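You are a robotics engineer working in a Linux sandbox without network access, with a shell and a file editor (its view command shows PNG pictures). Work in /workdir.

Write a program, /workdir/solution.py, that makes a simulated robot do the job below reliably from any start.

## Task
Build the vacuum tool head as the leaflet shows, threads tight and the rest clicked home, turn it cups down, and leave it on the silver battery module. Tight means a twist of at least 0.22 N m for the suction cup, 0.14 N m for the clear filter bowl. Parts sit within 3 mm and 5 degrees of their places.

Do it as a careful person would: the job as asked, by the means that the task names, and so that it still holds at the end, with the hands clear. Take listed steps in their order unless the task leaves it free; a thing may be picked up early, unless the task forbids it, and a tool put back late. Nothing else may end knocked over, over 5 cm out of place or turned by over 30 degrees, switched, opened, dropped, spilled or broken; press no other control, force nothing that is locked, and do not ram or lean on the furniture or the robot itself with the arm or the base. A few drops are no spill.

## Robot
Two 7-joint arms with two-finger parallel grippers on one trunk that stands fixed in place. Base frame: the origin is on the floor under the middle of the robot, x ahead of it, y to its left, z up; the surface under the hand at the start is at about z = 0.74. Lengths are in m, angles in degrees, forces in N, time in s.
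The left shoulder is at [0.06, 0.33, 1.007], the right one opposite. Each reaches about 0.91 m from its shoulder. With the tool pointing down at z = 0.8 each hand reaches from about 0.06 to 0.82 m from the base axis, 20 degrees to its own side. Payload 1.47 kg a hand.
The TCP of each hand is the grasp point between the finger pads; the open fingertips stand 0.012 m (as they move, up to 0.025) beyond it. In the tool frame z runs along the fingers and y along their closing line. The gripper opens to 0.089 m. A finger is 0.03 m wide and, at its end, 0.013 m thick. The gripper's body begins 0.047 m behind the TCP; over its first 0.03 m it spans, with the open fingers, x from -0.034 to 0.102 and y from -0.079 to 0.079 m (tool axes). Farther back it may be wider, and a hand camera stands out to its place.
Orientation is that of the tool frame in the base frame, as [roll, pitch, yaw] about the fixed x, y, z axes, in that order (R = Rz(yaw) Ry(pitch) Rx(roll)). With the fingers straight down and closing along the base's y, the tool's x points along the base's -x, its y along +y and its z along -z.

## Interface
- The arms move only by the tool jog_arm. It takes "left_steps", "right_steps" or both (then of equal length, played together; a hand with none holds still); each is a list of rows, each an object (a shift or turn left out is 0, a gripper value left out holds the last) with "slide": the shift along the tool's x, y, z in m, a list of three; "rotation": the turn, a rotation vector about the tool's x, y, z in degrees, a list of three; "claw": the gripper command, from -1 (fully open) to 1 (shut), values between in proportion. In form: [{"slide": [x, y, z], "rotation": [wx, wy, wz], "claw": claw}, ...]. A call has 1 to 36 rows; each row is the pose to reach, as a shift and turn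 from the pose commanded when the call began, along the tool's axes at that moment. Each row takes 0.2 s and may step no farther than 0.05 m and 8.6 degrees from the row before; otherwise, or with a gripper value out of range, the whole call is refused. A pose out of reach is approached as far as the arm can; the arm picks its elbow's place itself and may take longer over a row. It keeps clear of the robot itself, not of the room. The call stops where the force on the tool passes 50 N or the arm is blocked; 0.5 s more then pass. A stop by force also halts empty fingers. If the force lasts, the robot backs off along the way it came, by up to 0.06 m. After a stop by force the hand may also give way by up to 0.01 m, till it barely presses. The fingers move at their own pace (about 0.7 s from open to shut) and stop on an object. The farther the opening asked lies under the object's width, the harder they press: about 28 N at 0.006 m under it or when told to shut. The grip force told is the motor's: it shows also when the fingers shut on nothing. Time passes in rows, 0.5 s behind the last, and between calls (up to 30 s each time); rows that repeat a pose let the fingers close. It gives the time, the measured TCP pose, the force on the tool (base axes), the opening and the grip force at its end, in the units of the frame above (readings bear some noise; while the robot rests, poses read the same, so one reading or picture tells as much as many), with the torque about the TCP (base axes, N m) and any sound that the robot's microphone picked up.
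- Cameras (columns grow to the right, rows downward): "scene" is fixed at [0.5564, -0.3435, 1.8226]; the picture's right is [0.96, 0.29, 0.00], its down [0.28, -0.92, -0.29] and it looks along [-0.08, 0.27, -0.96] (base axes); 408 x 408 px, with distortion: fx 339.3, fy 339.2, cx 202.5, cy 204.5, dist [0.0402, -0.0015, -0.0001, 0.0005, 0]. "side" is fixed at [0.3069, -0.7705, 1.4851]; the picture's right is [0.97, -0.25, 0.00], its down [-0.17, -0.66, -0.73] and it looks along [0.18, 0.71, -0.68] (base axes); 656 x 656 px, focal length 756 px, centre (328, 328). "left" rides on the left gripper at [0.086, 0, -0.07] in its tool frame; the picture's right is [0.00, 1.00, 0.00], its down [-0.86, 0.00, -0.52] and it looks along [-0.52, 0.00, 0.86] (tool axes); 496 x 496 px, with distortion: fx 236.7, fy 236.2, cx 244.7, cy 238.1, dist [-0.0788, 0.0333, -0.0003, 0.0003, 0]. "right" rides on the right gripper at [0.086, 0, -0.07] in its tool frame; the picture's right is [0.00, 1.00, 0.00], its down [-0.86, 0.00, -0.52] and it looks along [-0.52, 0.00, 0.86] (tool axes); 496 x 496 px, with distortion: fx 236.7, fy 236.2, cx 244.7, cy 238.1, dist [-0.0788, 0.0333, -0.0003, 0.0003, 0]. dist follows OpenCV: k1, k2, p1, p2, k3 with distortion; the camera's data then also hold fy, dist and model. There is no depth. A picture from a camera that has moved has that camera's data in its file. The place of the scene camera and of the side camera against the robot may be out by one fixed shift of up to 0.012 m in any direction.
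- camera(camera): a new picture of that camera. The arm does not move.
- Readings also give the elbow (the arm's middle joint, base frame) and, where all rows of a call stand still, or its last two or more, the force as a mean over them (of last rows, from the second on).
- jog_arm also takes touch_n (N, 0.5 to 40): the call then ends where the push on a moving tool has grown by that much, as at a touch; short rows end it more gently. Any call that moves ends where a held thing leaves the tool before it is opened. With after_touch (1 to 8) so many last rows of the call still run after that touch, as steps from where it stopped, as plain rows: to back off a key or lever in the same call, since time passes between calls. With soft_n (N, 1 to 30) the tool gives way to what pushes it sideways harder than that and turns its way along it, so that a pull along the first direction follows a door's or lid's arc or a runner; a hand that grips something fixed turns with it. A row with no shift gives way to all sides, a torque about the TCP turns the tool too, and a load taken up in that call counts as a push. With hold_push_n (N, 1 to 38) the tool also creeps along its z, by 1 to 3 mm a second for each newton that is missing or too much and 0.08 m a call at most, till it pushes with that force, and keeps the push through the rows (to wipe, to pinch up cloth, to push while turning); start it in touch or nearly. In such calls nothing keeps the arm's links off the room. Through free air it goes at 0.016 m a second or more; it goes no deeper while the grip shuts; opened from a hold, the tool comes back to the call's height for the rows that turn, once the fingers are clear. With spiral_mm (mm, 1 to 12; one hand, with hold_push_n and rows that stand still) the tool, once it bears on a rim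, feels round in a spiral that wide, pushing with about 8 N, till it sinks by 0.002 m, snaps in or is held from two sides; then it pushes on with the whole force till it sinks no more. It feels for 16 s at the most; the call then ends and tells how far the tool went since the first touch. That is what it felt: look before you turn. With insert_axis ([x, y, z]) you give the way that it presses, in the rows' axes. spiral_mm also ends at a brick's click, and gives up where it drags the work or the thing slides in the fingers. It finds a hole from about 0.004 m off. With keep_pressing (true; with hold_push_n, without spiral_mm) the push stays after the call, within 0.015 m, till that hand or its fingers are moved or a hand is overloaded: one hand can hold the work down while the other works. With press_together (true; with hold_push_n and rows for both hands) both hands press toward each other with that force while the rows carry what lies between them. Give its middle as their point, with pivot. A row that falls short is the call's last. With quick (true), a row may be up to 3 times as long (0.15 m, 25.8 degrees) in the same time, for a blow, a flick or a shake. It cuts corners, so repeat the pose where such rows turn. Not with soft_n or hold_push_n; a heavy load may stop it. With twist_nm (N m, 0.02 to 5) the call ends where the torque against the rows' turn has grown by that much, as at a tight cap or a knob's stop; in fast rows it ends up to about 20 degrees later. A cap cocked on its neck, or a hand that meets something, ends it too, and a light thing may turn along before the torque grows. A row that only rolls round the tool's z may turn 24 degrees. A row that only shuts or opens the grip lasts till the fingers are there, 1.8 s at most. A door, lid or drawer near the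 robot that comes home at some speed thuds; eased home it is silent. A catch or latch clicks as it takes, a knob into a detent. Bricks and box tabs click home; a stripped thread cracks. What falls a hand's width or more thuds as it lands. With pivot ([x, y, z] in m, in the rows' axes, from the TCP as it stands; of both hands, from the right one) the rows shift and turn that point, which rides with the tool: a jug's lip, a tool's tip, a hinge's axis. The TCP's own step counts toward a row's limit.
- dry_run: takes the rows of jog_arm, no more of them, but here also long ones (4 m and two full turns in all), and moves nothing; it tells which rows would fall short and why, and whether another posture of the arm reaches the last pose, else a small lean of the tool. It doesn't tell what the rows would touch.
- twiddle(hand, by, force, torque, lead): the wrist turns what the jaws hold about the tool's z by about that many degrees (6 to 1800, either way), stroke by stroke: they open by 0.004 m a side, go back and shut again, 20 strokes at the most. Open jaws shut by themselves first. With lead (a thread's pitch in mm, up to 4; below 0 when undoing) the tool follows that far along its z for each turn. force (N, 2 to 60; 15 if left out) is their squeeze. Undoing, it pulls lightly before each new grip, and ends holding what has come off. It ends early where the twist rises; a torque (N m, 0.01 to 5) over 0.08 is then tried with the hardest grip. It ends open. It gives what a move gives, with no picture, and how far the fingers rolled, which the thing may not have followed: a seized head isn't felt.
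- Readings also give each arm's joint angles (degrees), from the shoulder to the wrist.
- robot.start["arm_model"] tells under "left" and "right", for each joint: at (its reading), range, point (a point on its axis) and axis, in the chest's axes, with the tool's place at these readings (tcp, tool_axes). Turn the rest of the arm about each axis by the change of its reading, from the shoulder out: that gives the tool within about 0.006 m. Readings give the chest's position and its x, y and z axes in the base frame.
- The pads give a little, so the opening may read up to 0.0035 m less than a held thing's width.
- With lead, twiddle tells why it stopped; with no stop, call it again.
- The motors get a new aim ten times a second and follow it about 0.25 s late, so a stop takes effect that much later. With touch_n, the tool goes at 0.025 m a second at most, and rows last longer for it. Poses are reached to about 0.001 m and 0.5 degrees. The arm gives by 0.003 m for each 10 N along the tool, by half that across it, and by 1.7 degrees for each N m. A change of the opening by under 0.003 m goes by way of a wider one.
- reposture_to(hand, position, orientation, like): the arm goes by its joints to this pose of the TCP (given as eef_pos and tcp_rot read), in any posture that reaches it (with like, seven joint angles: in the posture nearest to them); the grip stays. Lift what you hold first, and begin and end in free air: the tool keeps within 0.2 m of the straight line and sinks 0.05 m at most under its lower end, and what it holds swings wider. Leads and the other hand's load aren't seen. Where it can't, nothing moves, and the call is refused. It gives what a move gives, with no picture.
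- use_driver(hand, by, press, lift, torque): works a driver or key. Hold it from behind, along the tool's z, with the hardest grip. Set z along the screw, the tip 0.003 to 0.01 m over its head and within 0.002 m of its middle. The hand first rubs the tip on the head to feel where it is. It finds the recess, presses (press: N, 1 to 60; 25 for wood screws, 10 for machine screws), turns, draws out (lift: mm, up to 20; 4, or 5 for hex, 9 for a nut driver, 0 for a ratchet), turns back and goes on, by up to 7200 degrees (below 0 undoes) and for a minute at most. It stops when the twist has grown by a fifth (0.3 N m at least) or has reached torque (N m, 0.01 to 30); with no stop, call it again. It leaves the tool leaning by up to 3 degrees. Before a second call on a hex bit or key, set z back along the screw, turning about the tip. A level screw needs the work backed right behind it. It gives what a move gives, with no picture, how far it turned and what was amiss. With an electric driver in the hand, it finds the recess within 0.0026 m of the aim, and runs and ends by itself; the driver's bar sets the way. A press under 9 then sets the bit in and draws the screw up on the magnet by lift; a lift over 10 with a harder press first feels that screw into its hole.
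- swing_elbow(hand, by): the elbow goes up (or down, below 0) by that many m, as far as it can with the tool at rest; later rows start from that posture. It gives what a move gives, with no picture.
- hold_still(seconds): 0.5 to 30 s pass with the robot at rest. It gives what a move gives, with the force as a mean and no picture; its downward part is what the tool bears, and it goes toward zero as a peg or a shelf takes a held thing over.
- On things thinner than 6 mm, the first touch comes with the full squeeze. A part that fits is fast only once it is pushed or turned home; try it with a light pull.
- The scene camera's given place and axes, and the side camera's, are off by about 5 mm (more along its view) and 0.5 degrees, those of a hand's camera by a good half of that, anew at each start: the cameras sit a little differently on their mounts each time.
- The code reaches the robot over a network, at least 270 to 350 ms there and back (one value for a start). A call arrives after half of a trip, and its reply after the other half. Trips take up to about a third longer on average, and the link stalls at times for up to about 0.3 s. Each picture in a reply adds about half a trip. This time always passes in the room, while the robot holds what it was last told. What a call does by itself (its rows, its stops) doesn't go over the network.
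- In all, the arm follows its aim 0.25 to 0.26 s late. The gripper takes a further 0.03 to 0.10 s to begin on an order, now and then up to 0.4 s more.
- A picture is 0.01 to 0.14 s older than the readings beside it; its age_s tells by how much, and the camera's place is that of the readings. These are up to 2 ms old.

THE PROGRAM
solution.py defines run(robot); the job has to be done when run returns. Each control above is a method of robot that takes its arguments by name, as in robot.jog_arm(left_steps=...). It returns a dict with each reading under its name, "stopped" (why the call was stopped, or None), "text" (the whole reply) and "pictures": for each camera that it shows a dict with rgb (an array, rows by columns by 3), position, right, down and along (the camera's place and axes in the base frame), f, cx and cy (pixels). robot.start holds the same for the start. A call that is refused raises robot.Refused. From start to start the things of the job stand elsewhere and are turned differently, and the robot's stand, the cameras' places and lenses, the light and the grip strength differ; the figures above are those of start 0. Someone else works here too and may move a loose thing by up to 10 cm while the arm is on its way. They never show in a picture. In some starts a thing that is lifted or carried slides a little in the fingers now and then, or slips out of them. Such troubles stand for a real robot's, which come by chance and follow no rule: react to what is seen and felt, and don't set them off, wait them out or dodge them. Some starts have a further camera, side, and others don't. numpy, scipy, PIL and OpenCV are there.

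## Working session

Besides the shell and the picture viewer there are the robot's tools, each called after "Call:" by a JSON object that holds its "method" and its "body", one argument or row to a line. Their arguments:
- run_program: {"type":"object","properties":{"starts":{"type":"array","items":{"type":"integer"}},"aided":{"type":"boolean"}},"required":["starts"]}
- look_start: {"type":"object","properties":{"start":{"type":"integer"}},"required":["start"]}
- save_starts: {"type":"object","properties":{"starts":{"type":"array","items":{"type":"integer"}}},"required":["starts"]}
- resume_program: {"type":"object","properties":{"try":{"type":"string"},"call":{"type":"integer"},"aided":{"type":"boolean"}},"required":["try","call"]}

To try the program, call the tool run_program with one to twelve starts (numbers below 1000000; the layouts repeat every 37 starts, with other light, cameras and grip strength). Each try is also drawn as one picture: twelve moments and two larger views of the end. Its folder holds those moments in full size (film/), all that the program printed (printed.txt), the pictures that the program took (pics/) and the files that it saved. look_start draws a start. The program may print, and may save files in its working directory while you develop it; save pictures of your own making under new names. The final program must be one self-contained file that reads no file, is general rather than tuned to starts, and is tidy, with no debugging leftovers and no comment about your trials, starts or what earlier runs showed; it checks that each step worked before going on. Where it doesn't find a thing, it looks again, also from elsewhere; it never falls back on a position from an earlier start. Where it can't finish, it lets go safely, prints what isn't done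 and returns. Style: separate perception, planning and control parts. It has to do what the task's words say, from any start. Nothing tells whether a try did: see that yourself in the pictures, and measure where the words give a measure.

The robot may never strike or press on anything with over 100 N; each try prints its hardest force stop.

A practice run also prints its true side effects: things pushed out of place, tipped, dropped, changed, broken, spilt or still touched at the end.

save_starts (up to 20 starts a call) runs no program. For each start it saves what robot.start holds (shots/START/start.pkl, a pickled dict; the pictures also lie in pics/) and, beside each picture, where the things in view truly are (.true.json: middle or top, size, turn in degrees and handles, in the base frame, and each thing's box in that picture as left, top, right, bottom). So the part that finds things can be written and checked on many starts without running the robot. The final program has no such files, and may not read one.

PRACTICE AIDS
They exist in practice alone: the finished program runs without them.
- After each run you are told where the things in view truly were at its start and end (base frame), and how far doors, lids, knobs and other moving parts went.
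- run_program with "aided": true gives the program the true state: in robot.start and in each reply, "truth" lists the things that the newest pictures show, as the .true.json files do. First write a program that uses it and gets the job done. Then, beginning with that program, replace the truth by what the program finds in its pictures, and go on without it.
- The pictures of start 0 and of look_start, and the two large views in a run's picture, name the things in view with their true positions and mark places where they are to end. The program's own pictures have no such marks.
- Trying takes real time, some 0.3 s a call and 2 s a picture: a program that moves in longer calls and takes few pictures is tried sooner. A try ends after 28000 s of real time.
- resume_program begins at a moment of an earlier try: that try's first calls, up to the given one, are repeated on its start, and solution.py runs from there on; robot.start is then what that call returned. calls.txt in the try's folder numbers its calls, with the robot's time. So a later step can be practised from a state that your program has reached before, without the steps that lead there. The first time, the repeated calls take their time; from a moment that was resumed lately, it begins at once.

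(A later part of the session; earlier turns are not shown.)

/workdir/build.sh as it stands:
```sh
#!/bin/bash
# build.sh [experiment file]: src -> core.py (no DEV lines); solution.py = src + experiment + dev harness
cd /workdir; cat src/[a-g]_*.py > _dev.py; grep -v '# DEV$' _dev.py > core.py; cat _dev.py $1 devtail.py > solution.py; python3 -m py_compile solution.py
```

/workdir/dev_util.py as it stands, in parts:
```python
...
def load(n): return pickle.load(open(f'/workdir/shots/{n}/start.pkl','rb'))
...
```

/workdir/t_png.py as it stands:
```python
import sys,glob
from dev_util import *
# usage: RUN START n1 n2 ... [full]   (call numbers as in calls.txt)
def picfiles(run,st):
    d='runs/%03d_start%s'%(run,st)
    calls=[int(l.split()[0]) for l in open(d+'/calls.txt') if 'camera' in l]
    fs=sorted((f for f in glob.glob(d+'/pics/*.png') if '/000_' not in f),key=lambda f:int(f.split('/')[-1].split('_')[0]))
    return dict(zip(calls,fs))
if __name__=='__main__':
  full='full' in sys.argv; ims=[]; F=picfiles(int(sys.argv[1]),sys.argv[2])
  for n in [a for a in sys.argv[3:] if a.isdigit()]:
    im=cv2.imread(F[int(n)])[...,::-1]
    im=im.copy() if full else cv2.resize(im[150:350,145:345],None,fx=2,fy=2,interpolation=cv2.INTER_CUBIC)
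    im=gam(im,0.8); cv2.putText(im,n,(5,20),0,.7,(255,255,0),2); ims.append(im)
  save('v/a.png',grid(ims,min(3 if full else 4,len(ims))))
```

View /workdir/runs/033_start200/film.png

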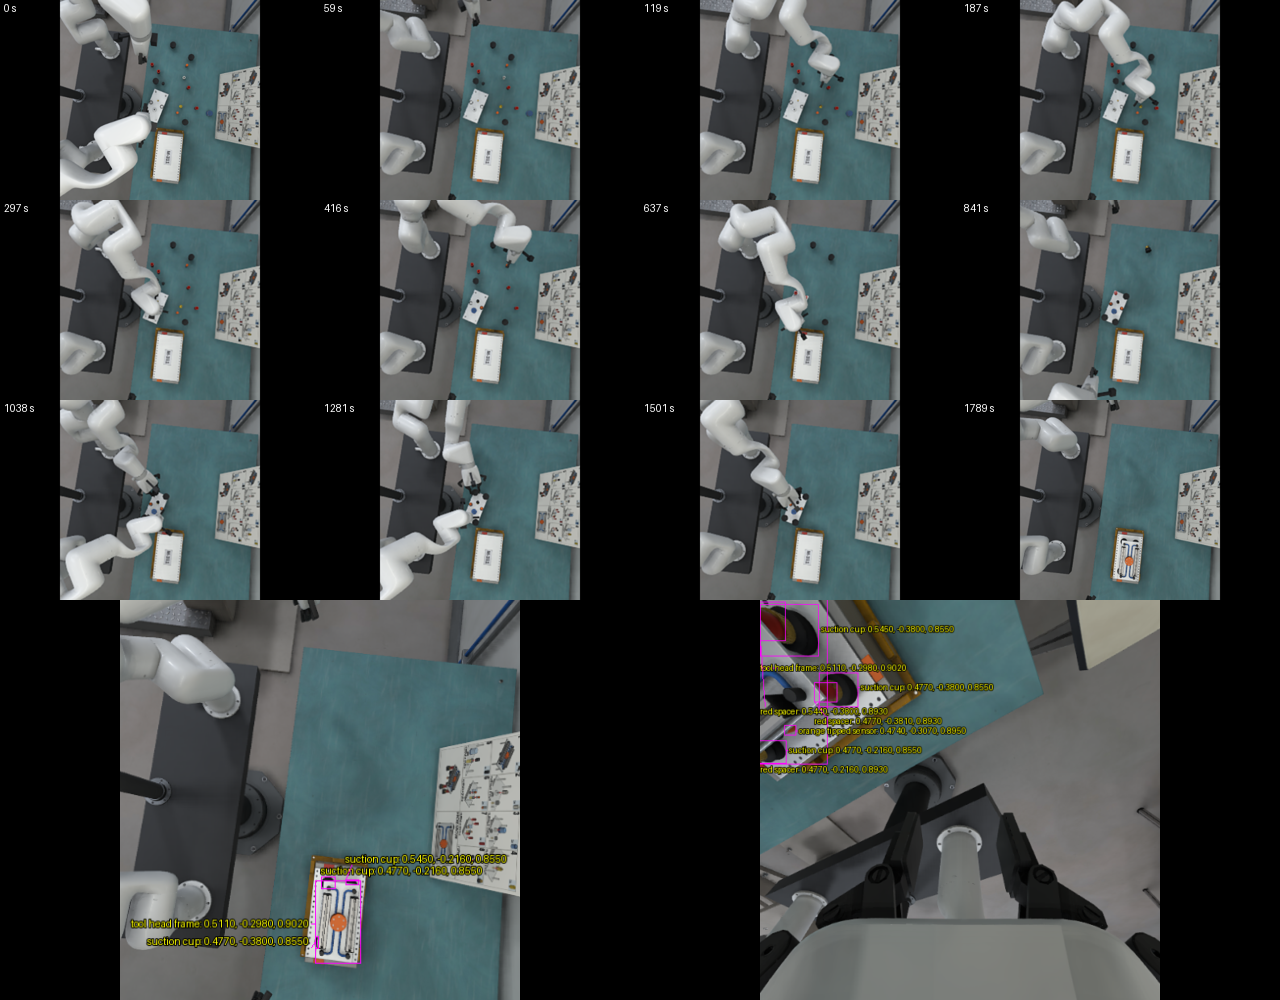

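```bash
cd /workdir && cat > t_seq.py <<'EOF'
import sys,json
import numpy as np
from t_png import picfiles
# usage: RUN START : lists the pictures around each look-again
run,st=int(sys.argv[1]),sys.argv[2]
F=picfiles(run,st); T={int(l.split()[0]):l.split()[1] for l in open('runs/%03d_start%s/calls.txt'%(run,st))}
rows=[]
for n,f in F.items():
    j=json.load(open(f[:-4]+'.json')); rows.append((n,T[n],f.split('_')[-1][0],np.round(j['position'],3)))
high=[i for i,r in enumerate(rows) if r[3][2]>1.1 and i>11]
show=sorted({k for i in high for k in range(i-3,i+6) if k<len(rows)})
for k in show:
    if k-1 not in show: print('--')
    if k not in high or k-1 not in high: print(*rows[k], 'WIDE' if k in high else '')
EOF
for s in 200 207 211; do echo == $s; python t_seq.py 33 $s; done
```

```text
== 200
--
337 714.4 l [0.421 0.126 0.949] 
349 735.5 l [ 0.53  -0.003  0.98 ] 
353 744.3 l [0.554 0.414 0.898] 
360 761.3 r [ 0.71  -0.363  1.151] WIDE
376 797.5 r [ 0.452 -0.063  0.979] 
378 802.1 r [ 0.42  -0.007  1.008] 
384 820.7 r [0.367 0.029 0.979] 
388 847.2 l [0.583 0.33  0.979] 
390 851.6 l [0.59  0.392 1.011] 
--
597 1331.9 l [0.423 0.122 0.97 ] 
653 1447.3 l [0.439 0.13  0.981] 
658 1457.8 r [ 0.358 -0.086  0.998] 
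665 1472.0 r [ 0.519 -0.331  1.148] WIDE
677 1496.7 l [ 0.362 -0.07   0.979] 
679 1500.9 l [ 0.419 -0.04   1.01 ] 
681 1505.2 l [0.45  0.014 0.98 ] 
687 1521.3 r [ 0.425 -0.114  0.998] 
692 1532.8 l [0.36  0.145 0.969] 
--
767 1686.2 r [0.367 0.025 0.98 ] 
776 1709.8 l [ 0.48  -0.072  0.944] 
785 1736.3 r [ 0.604 -0.141  0.991] 
804 1785.6 r [ 0.597 -0.301  1.12 ] WIDE
== 207
--
164 372.9 l [ 0.514 -0.052  0.911] 
171 384.6 l [ 0.514 -0.053  0.981] 
175 392.4 l [ 0.645 -0.164  0.9  ] 
186 415.4 r [ 0.71  -0.364  1.15 ] WIDE
202 448.9 l [ 0.385 -0.04   0.979] 
204 453.2 l [ 0.437 -0.009  1.01 ] 
206 457.4 l [0.465 0.05  0.98 ] 
211 479.9 r [ 0.584 -0.111  0.98 ] 
213 484.2 r [ 0.569 -0.048  1.009] 
--
232 537.9 r [ 0.671 -0.042  1.008] 
234 542.1 r [0.628 0.007 0.979] 
241 561.7 l [ 0.618 -0.032  0.928] 
248 580.3 r [ 0.519 -0.33   1.15 ] WIDE
259 601.8 l [ 0.379 -0.038  0.979] 
261 606.0 l [ 0.436 -0.005  1.008] 
263 610.3 l [0.461 0.053 0.98 ] 
266 630.7 l [ 0.6   -0.094  0.98 ] 
268 634.9 l [ 0.665 -0.064  1.01 ] 
--
793 1702.2 l [0.459 0.047 0.98 ] 
802 1725.8 l [ 0.489 -0.041  0.945] 
811 1751.9 r [ 0.605 -0.14   0.988] 
830 1801.4 r [ 0.598 -0.302  1.121] WIDE
== 211
--
383 810.7 r [ 0.418 -0.09   0.946] 
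398 834.5 r [ 0.582 -0.055  0.979] 
404 851.2 l [0.871 0.183 0.926] 
409 864.8 r [ 0.71  -0.362  1.149] WIDE
423 895.7 l [ 0.514 -0.069  0.979] 
425 899.9 l [ 0.566 -0.03   1.01 ] 
427 904.1 l [0.585 0.031 0.979] 
431 918.8 l [0.823 0.148 0.918] 
444 948.4 l [0.754 0.042 0.898] 
--
545 1163.2 r [ 0.541 -0.076  0.996] 
551 1176.3 l [0.539 0.135 0.97 ] 
607 1292.1 l [0.558 0.143 0.98 ] 
617 1319.0 r [ 0.518 -0.329  1.151] WIDE
629 1342.4 l [ 0.514 -0.071  0.98 ] 
631 1346.6 l [ 0.564 -0.032  1.01 ] 
633 1350.8 l [0.585 0.029 0.979] 
637 1361.3 l [0.597 0.055 0.998] 
642 1372.6 r [ 0.572 -0.045  0.968] 
--
790 1669.5 r [0.516 0.038 0.98 ] 
799 1693.4 l [0.631 0.    0.944] 
809 1721.8 r [ 0.668 -0.14   0.989] 
828 1771.2 r [ 0.698 -0.35   1.123] WIDE
```

```bash
cd /workdir && python t_png.py 33 200 353 388 390 653 658 687 full && sed -n '350,360p;650,666p' runs/033_start200/calls.txt | tr '\n' ';'; echo; sed -n '605,618p' runs/033_start211/calls.txt | tr '\n' ';'; echo; sed -n '232,249p' runs/033_start207/calls.txt | tr '\n' ';'
```

```text
350 736.5 s dry_run;351 739.8 s jog_arm;352 743.9 s jog_arm;353 744.3 s camera;354 748.8 s jog_arm;355 750.3 s jog_arm;356 751.5 s jog_arm;357 754.3 s jog_arm;358 756.9 s jog_arm;359 760.9 s jog_arm;360 761.3 s camera;650 1443.2 s jog_arm;651 1445.1 s jog_arm;652 1446.9 s jog_arm;653 1447.3 s camera;654 1454.0 s jog_arm;655 1454.5 s dry_run;656 1455.7 s jog_arm;657 1457.4 s jog_arm;658 1457.8 s camera;659 1459.8 s jog_arm;660 1461.1 s jog_arm;661 1465.5 s jog_arm;662 1467.2 s jog_arm;663 1469.4 s reposture_to;664 1471.6 s jog_arm;665 1472.0 s camera;666 1475.7 s jog_arm;
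605 1289.8 s jog_arm;606 1291.7 s jog_arm;607 1292.1 s camera;608 1298.3 s jog_arm;609 1298.6 s dry_run;610 1302.6 s jog_arm;611 1305.3 s jog_arm;612 1306.4 s jog_arm;613 1310.5 s jog_arm;614 1312.3 s jog_arm;615 1316.3 s reposture_to;616 1318.6 s jog_arm;617 1319.0 s camera;618 1322.0 s jog_arm;
232 537.9 s camera;233 541.8 s jog_arm;234 542.1 s camera;235 548.1 s jog_arm;236 549.6 s jog_arm;237 549.9 s dry_run;238 554.6 s jog_arm;239 556.7 s jog_arm;240 561.4 s jog_arm;241 561.7 s camera;242 565.3 s jog_arm;243 567.7 s jog_arm;244 571.8 s jog_arm;245 574.7 s jog_arm;246 577.7 s reposture_to;247 579.9 s jog_arm;248 580.3 s camera;249 583.2 s jog_arm;
```

View /workdir/v/a.png

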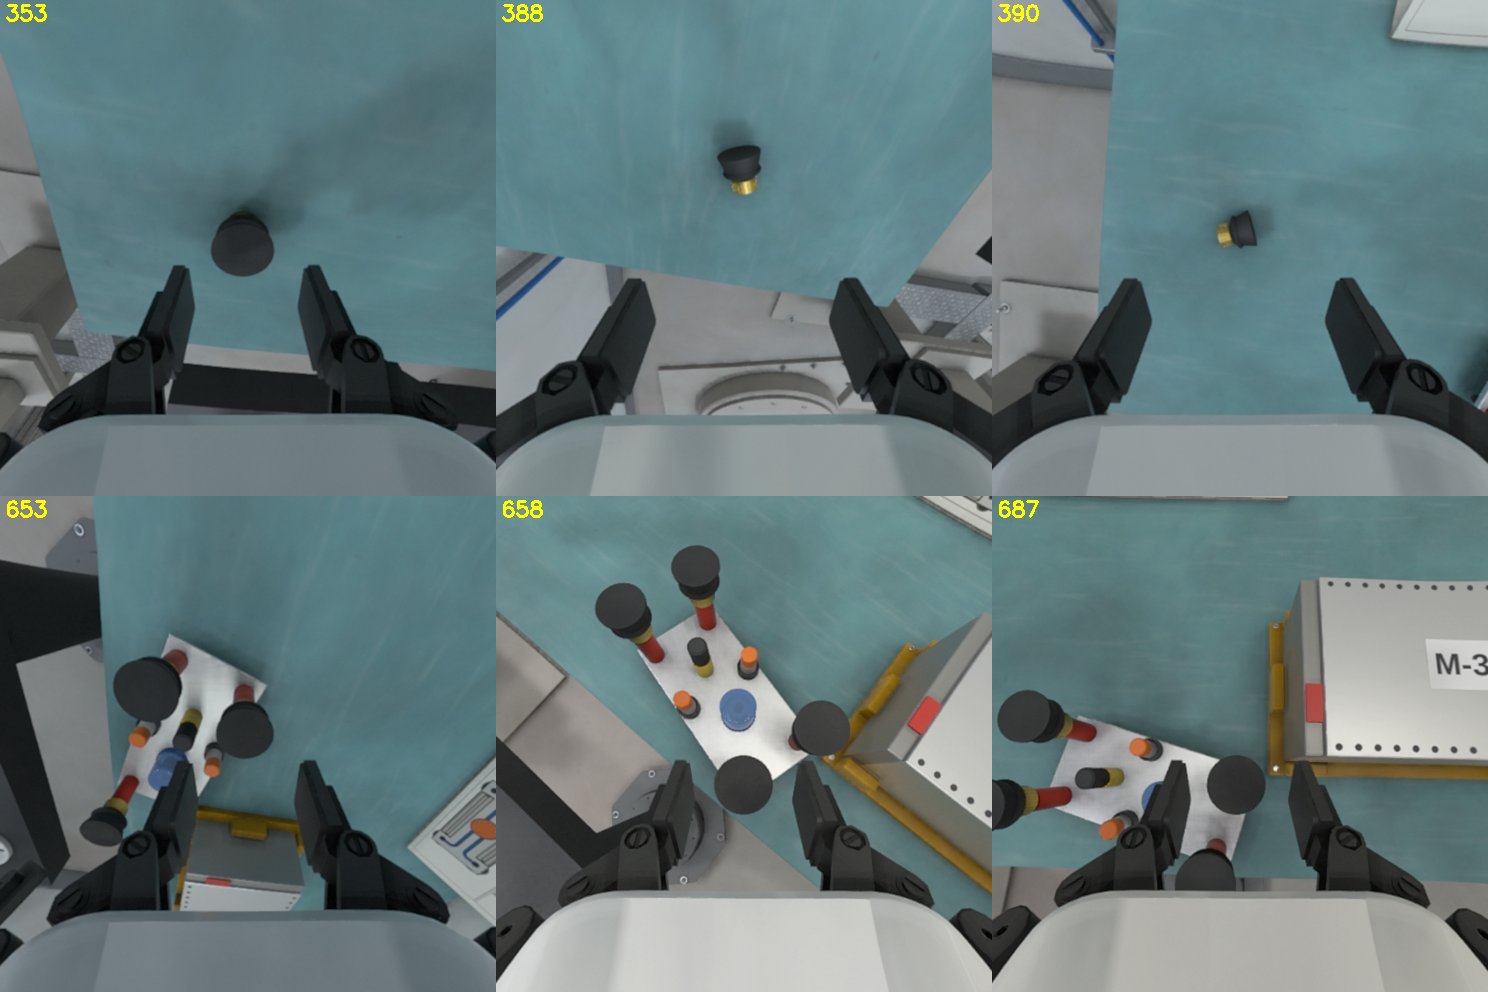

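```bash
cd /workdir && cat > solution.py <<'EOF'
def run(robot):
    print(robot.start["text"][:1500])
EOF
```

```text
(no output)
```

Call:
{"method": "resume_program", "body": {
  "try": "033_start200",
  "call": 659,
  "aided": true
}}

```text
start 200: the program ran to its end; ended at 1440 s after 0 calls; force stops 0; side effects: none; picture: runs/034_start200/film.png
truly, at the start (base frame, m): silver battery module top [0.51, -0.3, 0.837], turned -90.0 degrees; tool head frame middle [0.404, -0.009, 0.778], turned 75.0 degrees; red spacer middle [0.662, 0.007, 0.76], turned -74.0 degrees; red spacer middle [0.599, 0.132, 0.76], turned -42.0 degrees; red spacer middle [0.348, 0.255, 0.76], turned -116.0 degrees; red spacer middle [0.395, 0.214, 0.76], turned 163.0 degrees; white filter middle [0.564, 0.196, 0.752], turned 148.0 degrees; suction cup middle [0.598, -0.09, 0.758], turned -111.0 degrees; suction cup middle [0.595, 0.333, 0.758], turned 84.0 degrees; suction cup middle [0.469, 0.402, 0.758], turned 119.0 degrees; suction cup middle [0.384, 0.15, 0.758], turned 176.0 degrees; clear filter bowl middle [0.748, -0.016, 0.759], turned -33.0 degrees; yellow ejector middle [0.562, 0.006, 0.757], turned -128.0 degrees; black silencer middle [0.433, 0.143, 0.752], turned 127.0 degrees; orange tipped sensor middle [0.544, -0.036, 0.758], turned -68.0 degrees; orange tipped sensor middle [0.574, 0.277, 0.758], turned 2.0 degrees
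truly, at the end (base frame, m): silver battery module top [0.51, -0.3, 0.837], turned -90.0 degrees; tool head frame middle [0.415, 0.005, 0.778], turned 75.0 degrees; red spacer middle [0.662, 0.007, 0.76], turned -74.0 degrees; red spacer middle [0.599, 0.132, 0.76], turned -42.0 degrees; red spacer middle [0.348, 0.255, 0.76], turned -116.0 degrees; red spacer middle [0.395, 0.214, 0.76], turned 163.0 degrees; white filter middle [0.409, -0.02, 0.786], turned 77.0 degrees; suction cup middle [0.597, -0.09, 0.758], turned -111.0 degrees; suction cup middle [0.595, 0.333, 0.758], turned 84.0 degrees; suction cup middle [0.469, 0.402, 0.758], turned 119.0 degrees; suction cup middle [0.384, 0.15, 0.758], turned 176.0 degrees; clear filter bowl middle [0.651, 0.089, 0.759], turned -25.0 degrees; yellow ejector middle [0.562, 0.006, 0.757], turned -128.0 degrees; black silencer middle [0.433, 0.143, 0.752], turned 127.0 degrees; orange tipped sensor middle [0.544, -0.036, 0.758], turned -68.0 degrees; orange tipped sensor middle [0.574, 0.277, 0.758], turned 2.0 degrees
clock: 1439.7
left_eef_pos: [0.6801, 0.4406, 1.0476]
left_tcp_rot: [179.9, -0.2, -15.9]
left_wrist_force: [0.2, 0.1, -0.8]
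left_wrist_torque: [-0.01, -0.02, -0.03]
left_opening: 0.0522
left_grip_force: 0.0
left_joint angles: [-40.9, 51.3, 72.2, 52.2, -49.1, 101.0, -6.6]
left_elbow: [0.2727, 0.4488, 1.1779]
right_eef_pos: [0.3891, -0.0492, 0.8382]
right_tcp_rot: [-179.8, -40.2, 3.4]
right_wrist_force: [-0.2, 0.4, 0.5]
right_wrist_torque: [0.01, -0.01, 0.01]
right_opening: 0.0565
right_grip_force: 0.1
right_joint angles: [95.9, -2.3, -50.2, 149.0, -90.2, 27.2, 124.1]
right_elbow: [0.0984, -0.3019, 1.2994]
right joints allow a turn about the tool's z of: [50.0, -300.0]
chest position: [-0.0001, 0.0001, 1.0071]
chest axes: [[1.0, 0.0, 0.0], [0.0, 1.0, 0.0], [0.0, 0.0, 1.0]]
```

Call:
{"method": "resume_program", "body": {
  "try": "033_start211",
  "call": 610,
  "aided": true
}}

```text
start 211: the program ran to its end; ended at 1291 s after 0 calls; force stops 2, the hardest at 57 N; side effects: none; picture: runs/035_start211/film.png
truly, at the start (base frame, m): silver battery module top [0.61, -0.35, 0.837], turned -90.0 degrees; tool head frame middle [0.54, -0.02, 0.778], turned -90.0 degrees; red spacer middle [0.469, 0.238, 0.76], turned -102.0 degrees; red spacer middle [0.745, 0.052, 0.76], turned -136.0 degrees; red spacer middle [0.65, 0.262, 0.76], turned 57.0 degrees; red spacer middle [0.596, 0.12, 0.76], turned 120.0 degrees; white filter middle [0.448, -0.151, 0.752], turned -90.0 degrees; suction cup middle [0.715, -0.061, 0.758], turned -34.0 degrees; suction cup middle [0.829, 0.19, 0.758], turned 180.0 degrees; suction cup middle [0.659, 0.161, 0.758], turned 67.0 degrees; suction cup middle [0.505, 0.295, 0.758], turned 50.0 degrees; clear filter bowl middle [0.637, 0.32, 0.759], turned -51.0 degrees; yellow ejector middle [0.744, -0.001, 0.757], turned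 -122.0 degrees; black silencer middle [0.464, -0.01, 0.752], turned 101.0 degrees; orange tipped sensor middle [0.627, -0.019, 0.758], turned 4.0 degrees; orange tipped sensor middle [0.792, -0.161, 0.758], turned -70.0 degrees
truly, at the end (base frame, m): silver battery module top [0.61, -0.35, 0.837], turned -90.0 degrees; tool head frame middle [0.454, -0.09, 0.781], turned -93.0 degrees; red spacer middle [0.469, 0.238, 0.76], turned -102.0 degrees; red spacer middle [0.745, 0.052, 0.76], turned -136.0 degrees; red spacer middle [0.65, 0.262, 0.76], turned 57.0 degrees; red spacer middle [0.596, 0.12, 0.76], turned 120.0 degrees; white filter middle [0.455, -0.064, 0.79], turned -63.0 degrees; suction cup middle [0.642, -0.086, 0.757], turned -51.0 degrees; suction cup middle [0.829, 0.19, 0.758], turned 180.0 degrees; suction cup middle [0.659, 0.161, 0.758], turned 67.0 degrees; suction cup middle [0.505, 0.295, 0.758], turned 50.0 degrees; clear filter bowl middle [0.455, -0.064, 0.79], turned 26.0 degrees; yellow ejector middle [0.744, -0.001, 0.757], turned -122.0 degrees; black silencer middle [0.439, -0.01, 0.749], turned 165.0 degrees; orange tipped sensor middle [0.633, -0.011, 0.758], turned 10.0 degrees; orange tipped sensor middle [0.597, -0.039, 0.748], turned 76.0 degrees
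clock: 1290.5
left_eef_pos: [0.5986, -0.1044, 0.9305]
left_tcp_rot: [-177.5, 0.0, 97.7]
left_wrist_force: [0.0, -1.2, 0.6]
left_wrist_torque: [-0.02, 0.02, 0.03]
left_opening: 0.0563
left_grip_force: 0.1
left_joint angles: [46.2, 74.7, -92.2, 16.4, 89.2, 107.3, 127.3]
left_elbow: [0.2956, 0.1623, 1.0827]
left hand out of reach, approached as far as the arm can: row 1 (row 1: the arm is stretched; short by 0.001 m and 6.0 degrees)
right_eef_pos: [0.2478, -0.5112, 0.9413]
right_tcp_rot: [-171.7, 7.4, -42.8]
right_wrist_force: [0.5, -0.3, -0.1]
right_wrist_torque: [-0.01, 0.0, -0.04]
right_opening: 0.0552
right_grip_force: 0.0
right_joint angles: [-162.1, 63.8, 126.3, 148.0, -35.5, 85.9, 34.9]
right_elbow: [-0.1621, -0.4494, 1.1657]
left joints allow a turn about the tool's z of: [300.0, -50.0]
chest position: [-0.0, 0.0, 1.007]
chest axes: [[1.0, 0.0, 0.0], [0.0, 1.0, 0.0], [0.0, 0.0, 1.0]]
stops so far: 2, the hardest at 57 N
```

```bash
cd /workdir && cp core9.py solution.py; ls runs | tail -4
```

```text
033_start210
033_start211
034_start200
035_start211
```

```bash
cd /workdir && ./build.sh && cmp core.py core9.py && cat devtail.py | head -70
```

```text
# ---- development harness
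import pickle as _pickle, time as _time, traceback as _tb, sys as _sys
np.set_printoptions(precision=2, suppress=True, linewidth=200)
class _Proxy:
    def __init__(s, robot):
        s._r = robot; s.start = robot.start; s.log = [('start', {}, robot.start)]; s.Refused = robot.Refused; s.out = open('trace.txt', 'w'); s.n = 0
    def __getattr__(s, name):
        def f(**kw):
            who = [fr.name for fr in _tb.extract_stack()[:-1] if fr.name not in ('call', 'play', 'follow', 'experiment', 'f', 'run', '<module>', '_run_code', '_run_module_as_main', '_main', 'attempt', 'do', 'build')]
            r = getattr(s._r, name)(**kw)
            if name != 'dry_run': s.n += 1
            s.log.append((name, kw, r))
            h = kw.get('hand') or kw.get('camera') or ('left' if 'left_steps' in kw else 'right')
            txt = '%d %s %s %s %s' % (s.n, h[0], name, '>'.join(who[-3:]), {k: v for k, v in kw.items() if k not in ('hand', 'camera', 'left_steps', 'right_steps', 'position', 'orientation', 'like')} or '')
            if name == 'dry_run':
                if 'short' in r['text']: s.note('dry', r['text'][:200])
                return r
            if h + '_eef_pos' in r:
                ex = [l[:230] for l in r['text'].split('\n') if not l.startswith(('clock', 'left_', 'right_', 'chest', 'left j', 'right j', 'stops so', 'stopped in'))]
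                txt += ' t=%.0f p%s r%s F%s T%s o%.1f g%.0f %s' % (r['clock'], np.array(r[h + '_eef_pos']) * 1000, r[h + '_tcp_rot'], np.round(r.get(h + '_mean force', r[h + '_wrist_force']), 1), r[h + '_wrist_torque'], r[h + '_opening'] * 1000, r[h + '_grip_force'], ' | '.join(ex) + ' ' + str(r['stopped'] or '')[:70])
            s.out.write(txt + '\n'); s.out.flush()
            return r
        return f
    def note(s, *a):
        t = '   # ' + ' '.join(str(x) for x in a); s.out.write(t + '\n'); s.out.flush()
    def dump(s):
        _pickle.dump(s.log, open('log.pkl', 'wb'))
_main = globals().get('experiment') or run
def run(robot):
    global note
    p = _Proxy(robot); note = p.note
    try: _main(p)
    finally:
        p.dump(); print('cpu %.0f' % _time.process_time())
def tr(robot,*names,near=None,fallen=False):
    r=next((x[2] for x in robot.log[::-1] if 'truth' in x[2]),{}); out=[]
    for t in r.get('truth',[]):
        if fallen and not (t.get('tilt') or 'frame' in t['name']): continue
        if any(n in t['name'] for n in names) and (near is None or apart(t.get('centre',t.get('top')),near)<0.13): out.append('%s %s y%s t%s %s'%(t['name'].split()[-1],t.get('centre'),t['yaw'],t.get('tilt'),t.get('foot_top_z')))
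    note(*out)
```

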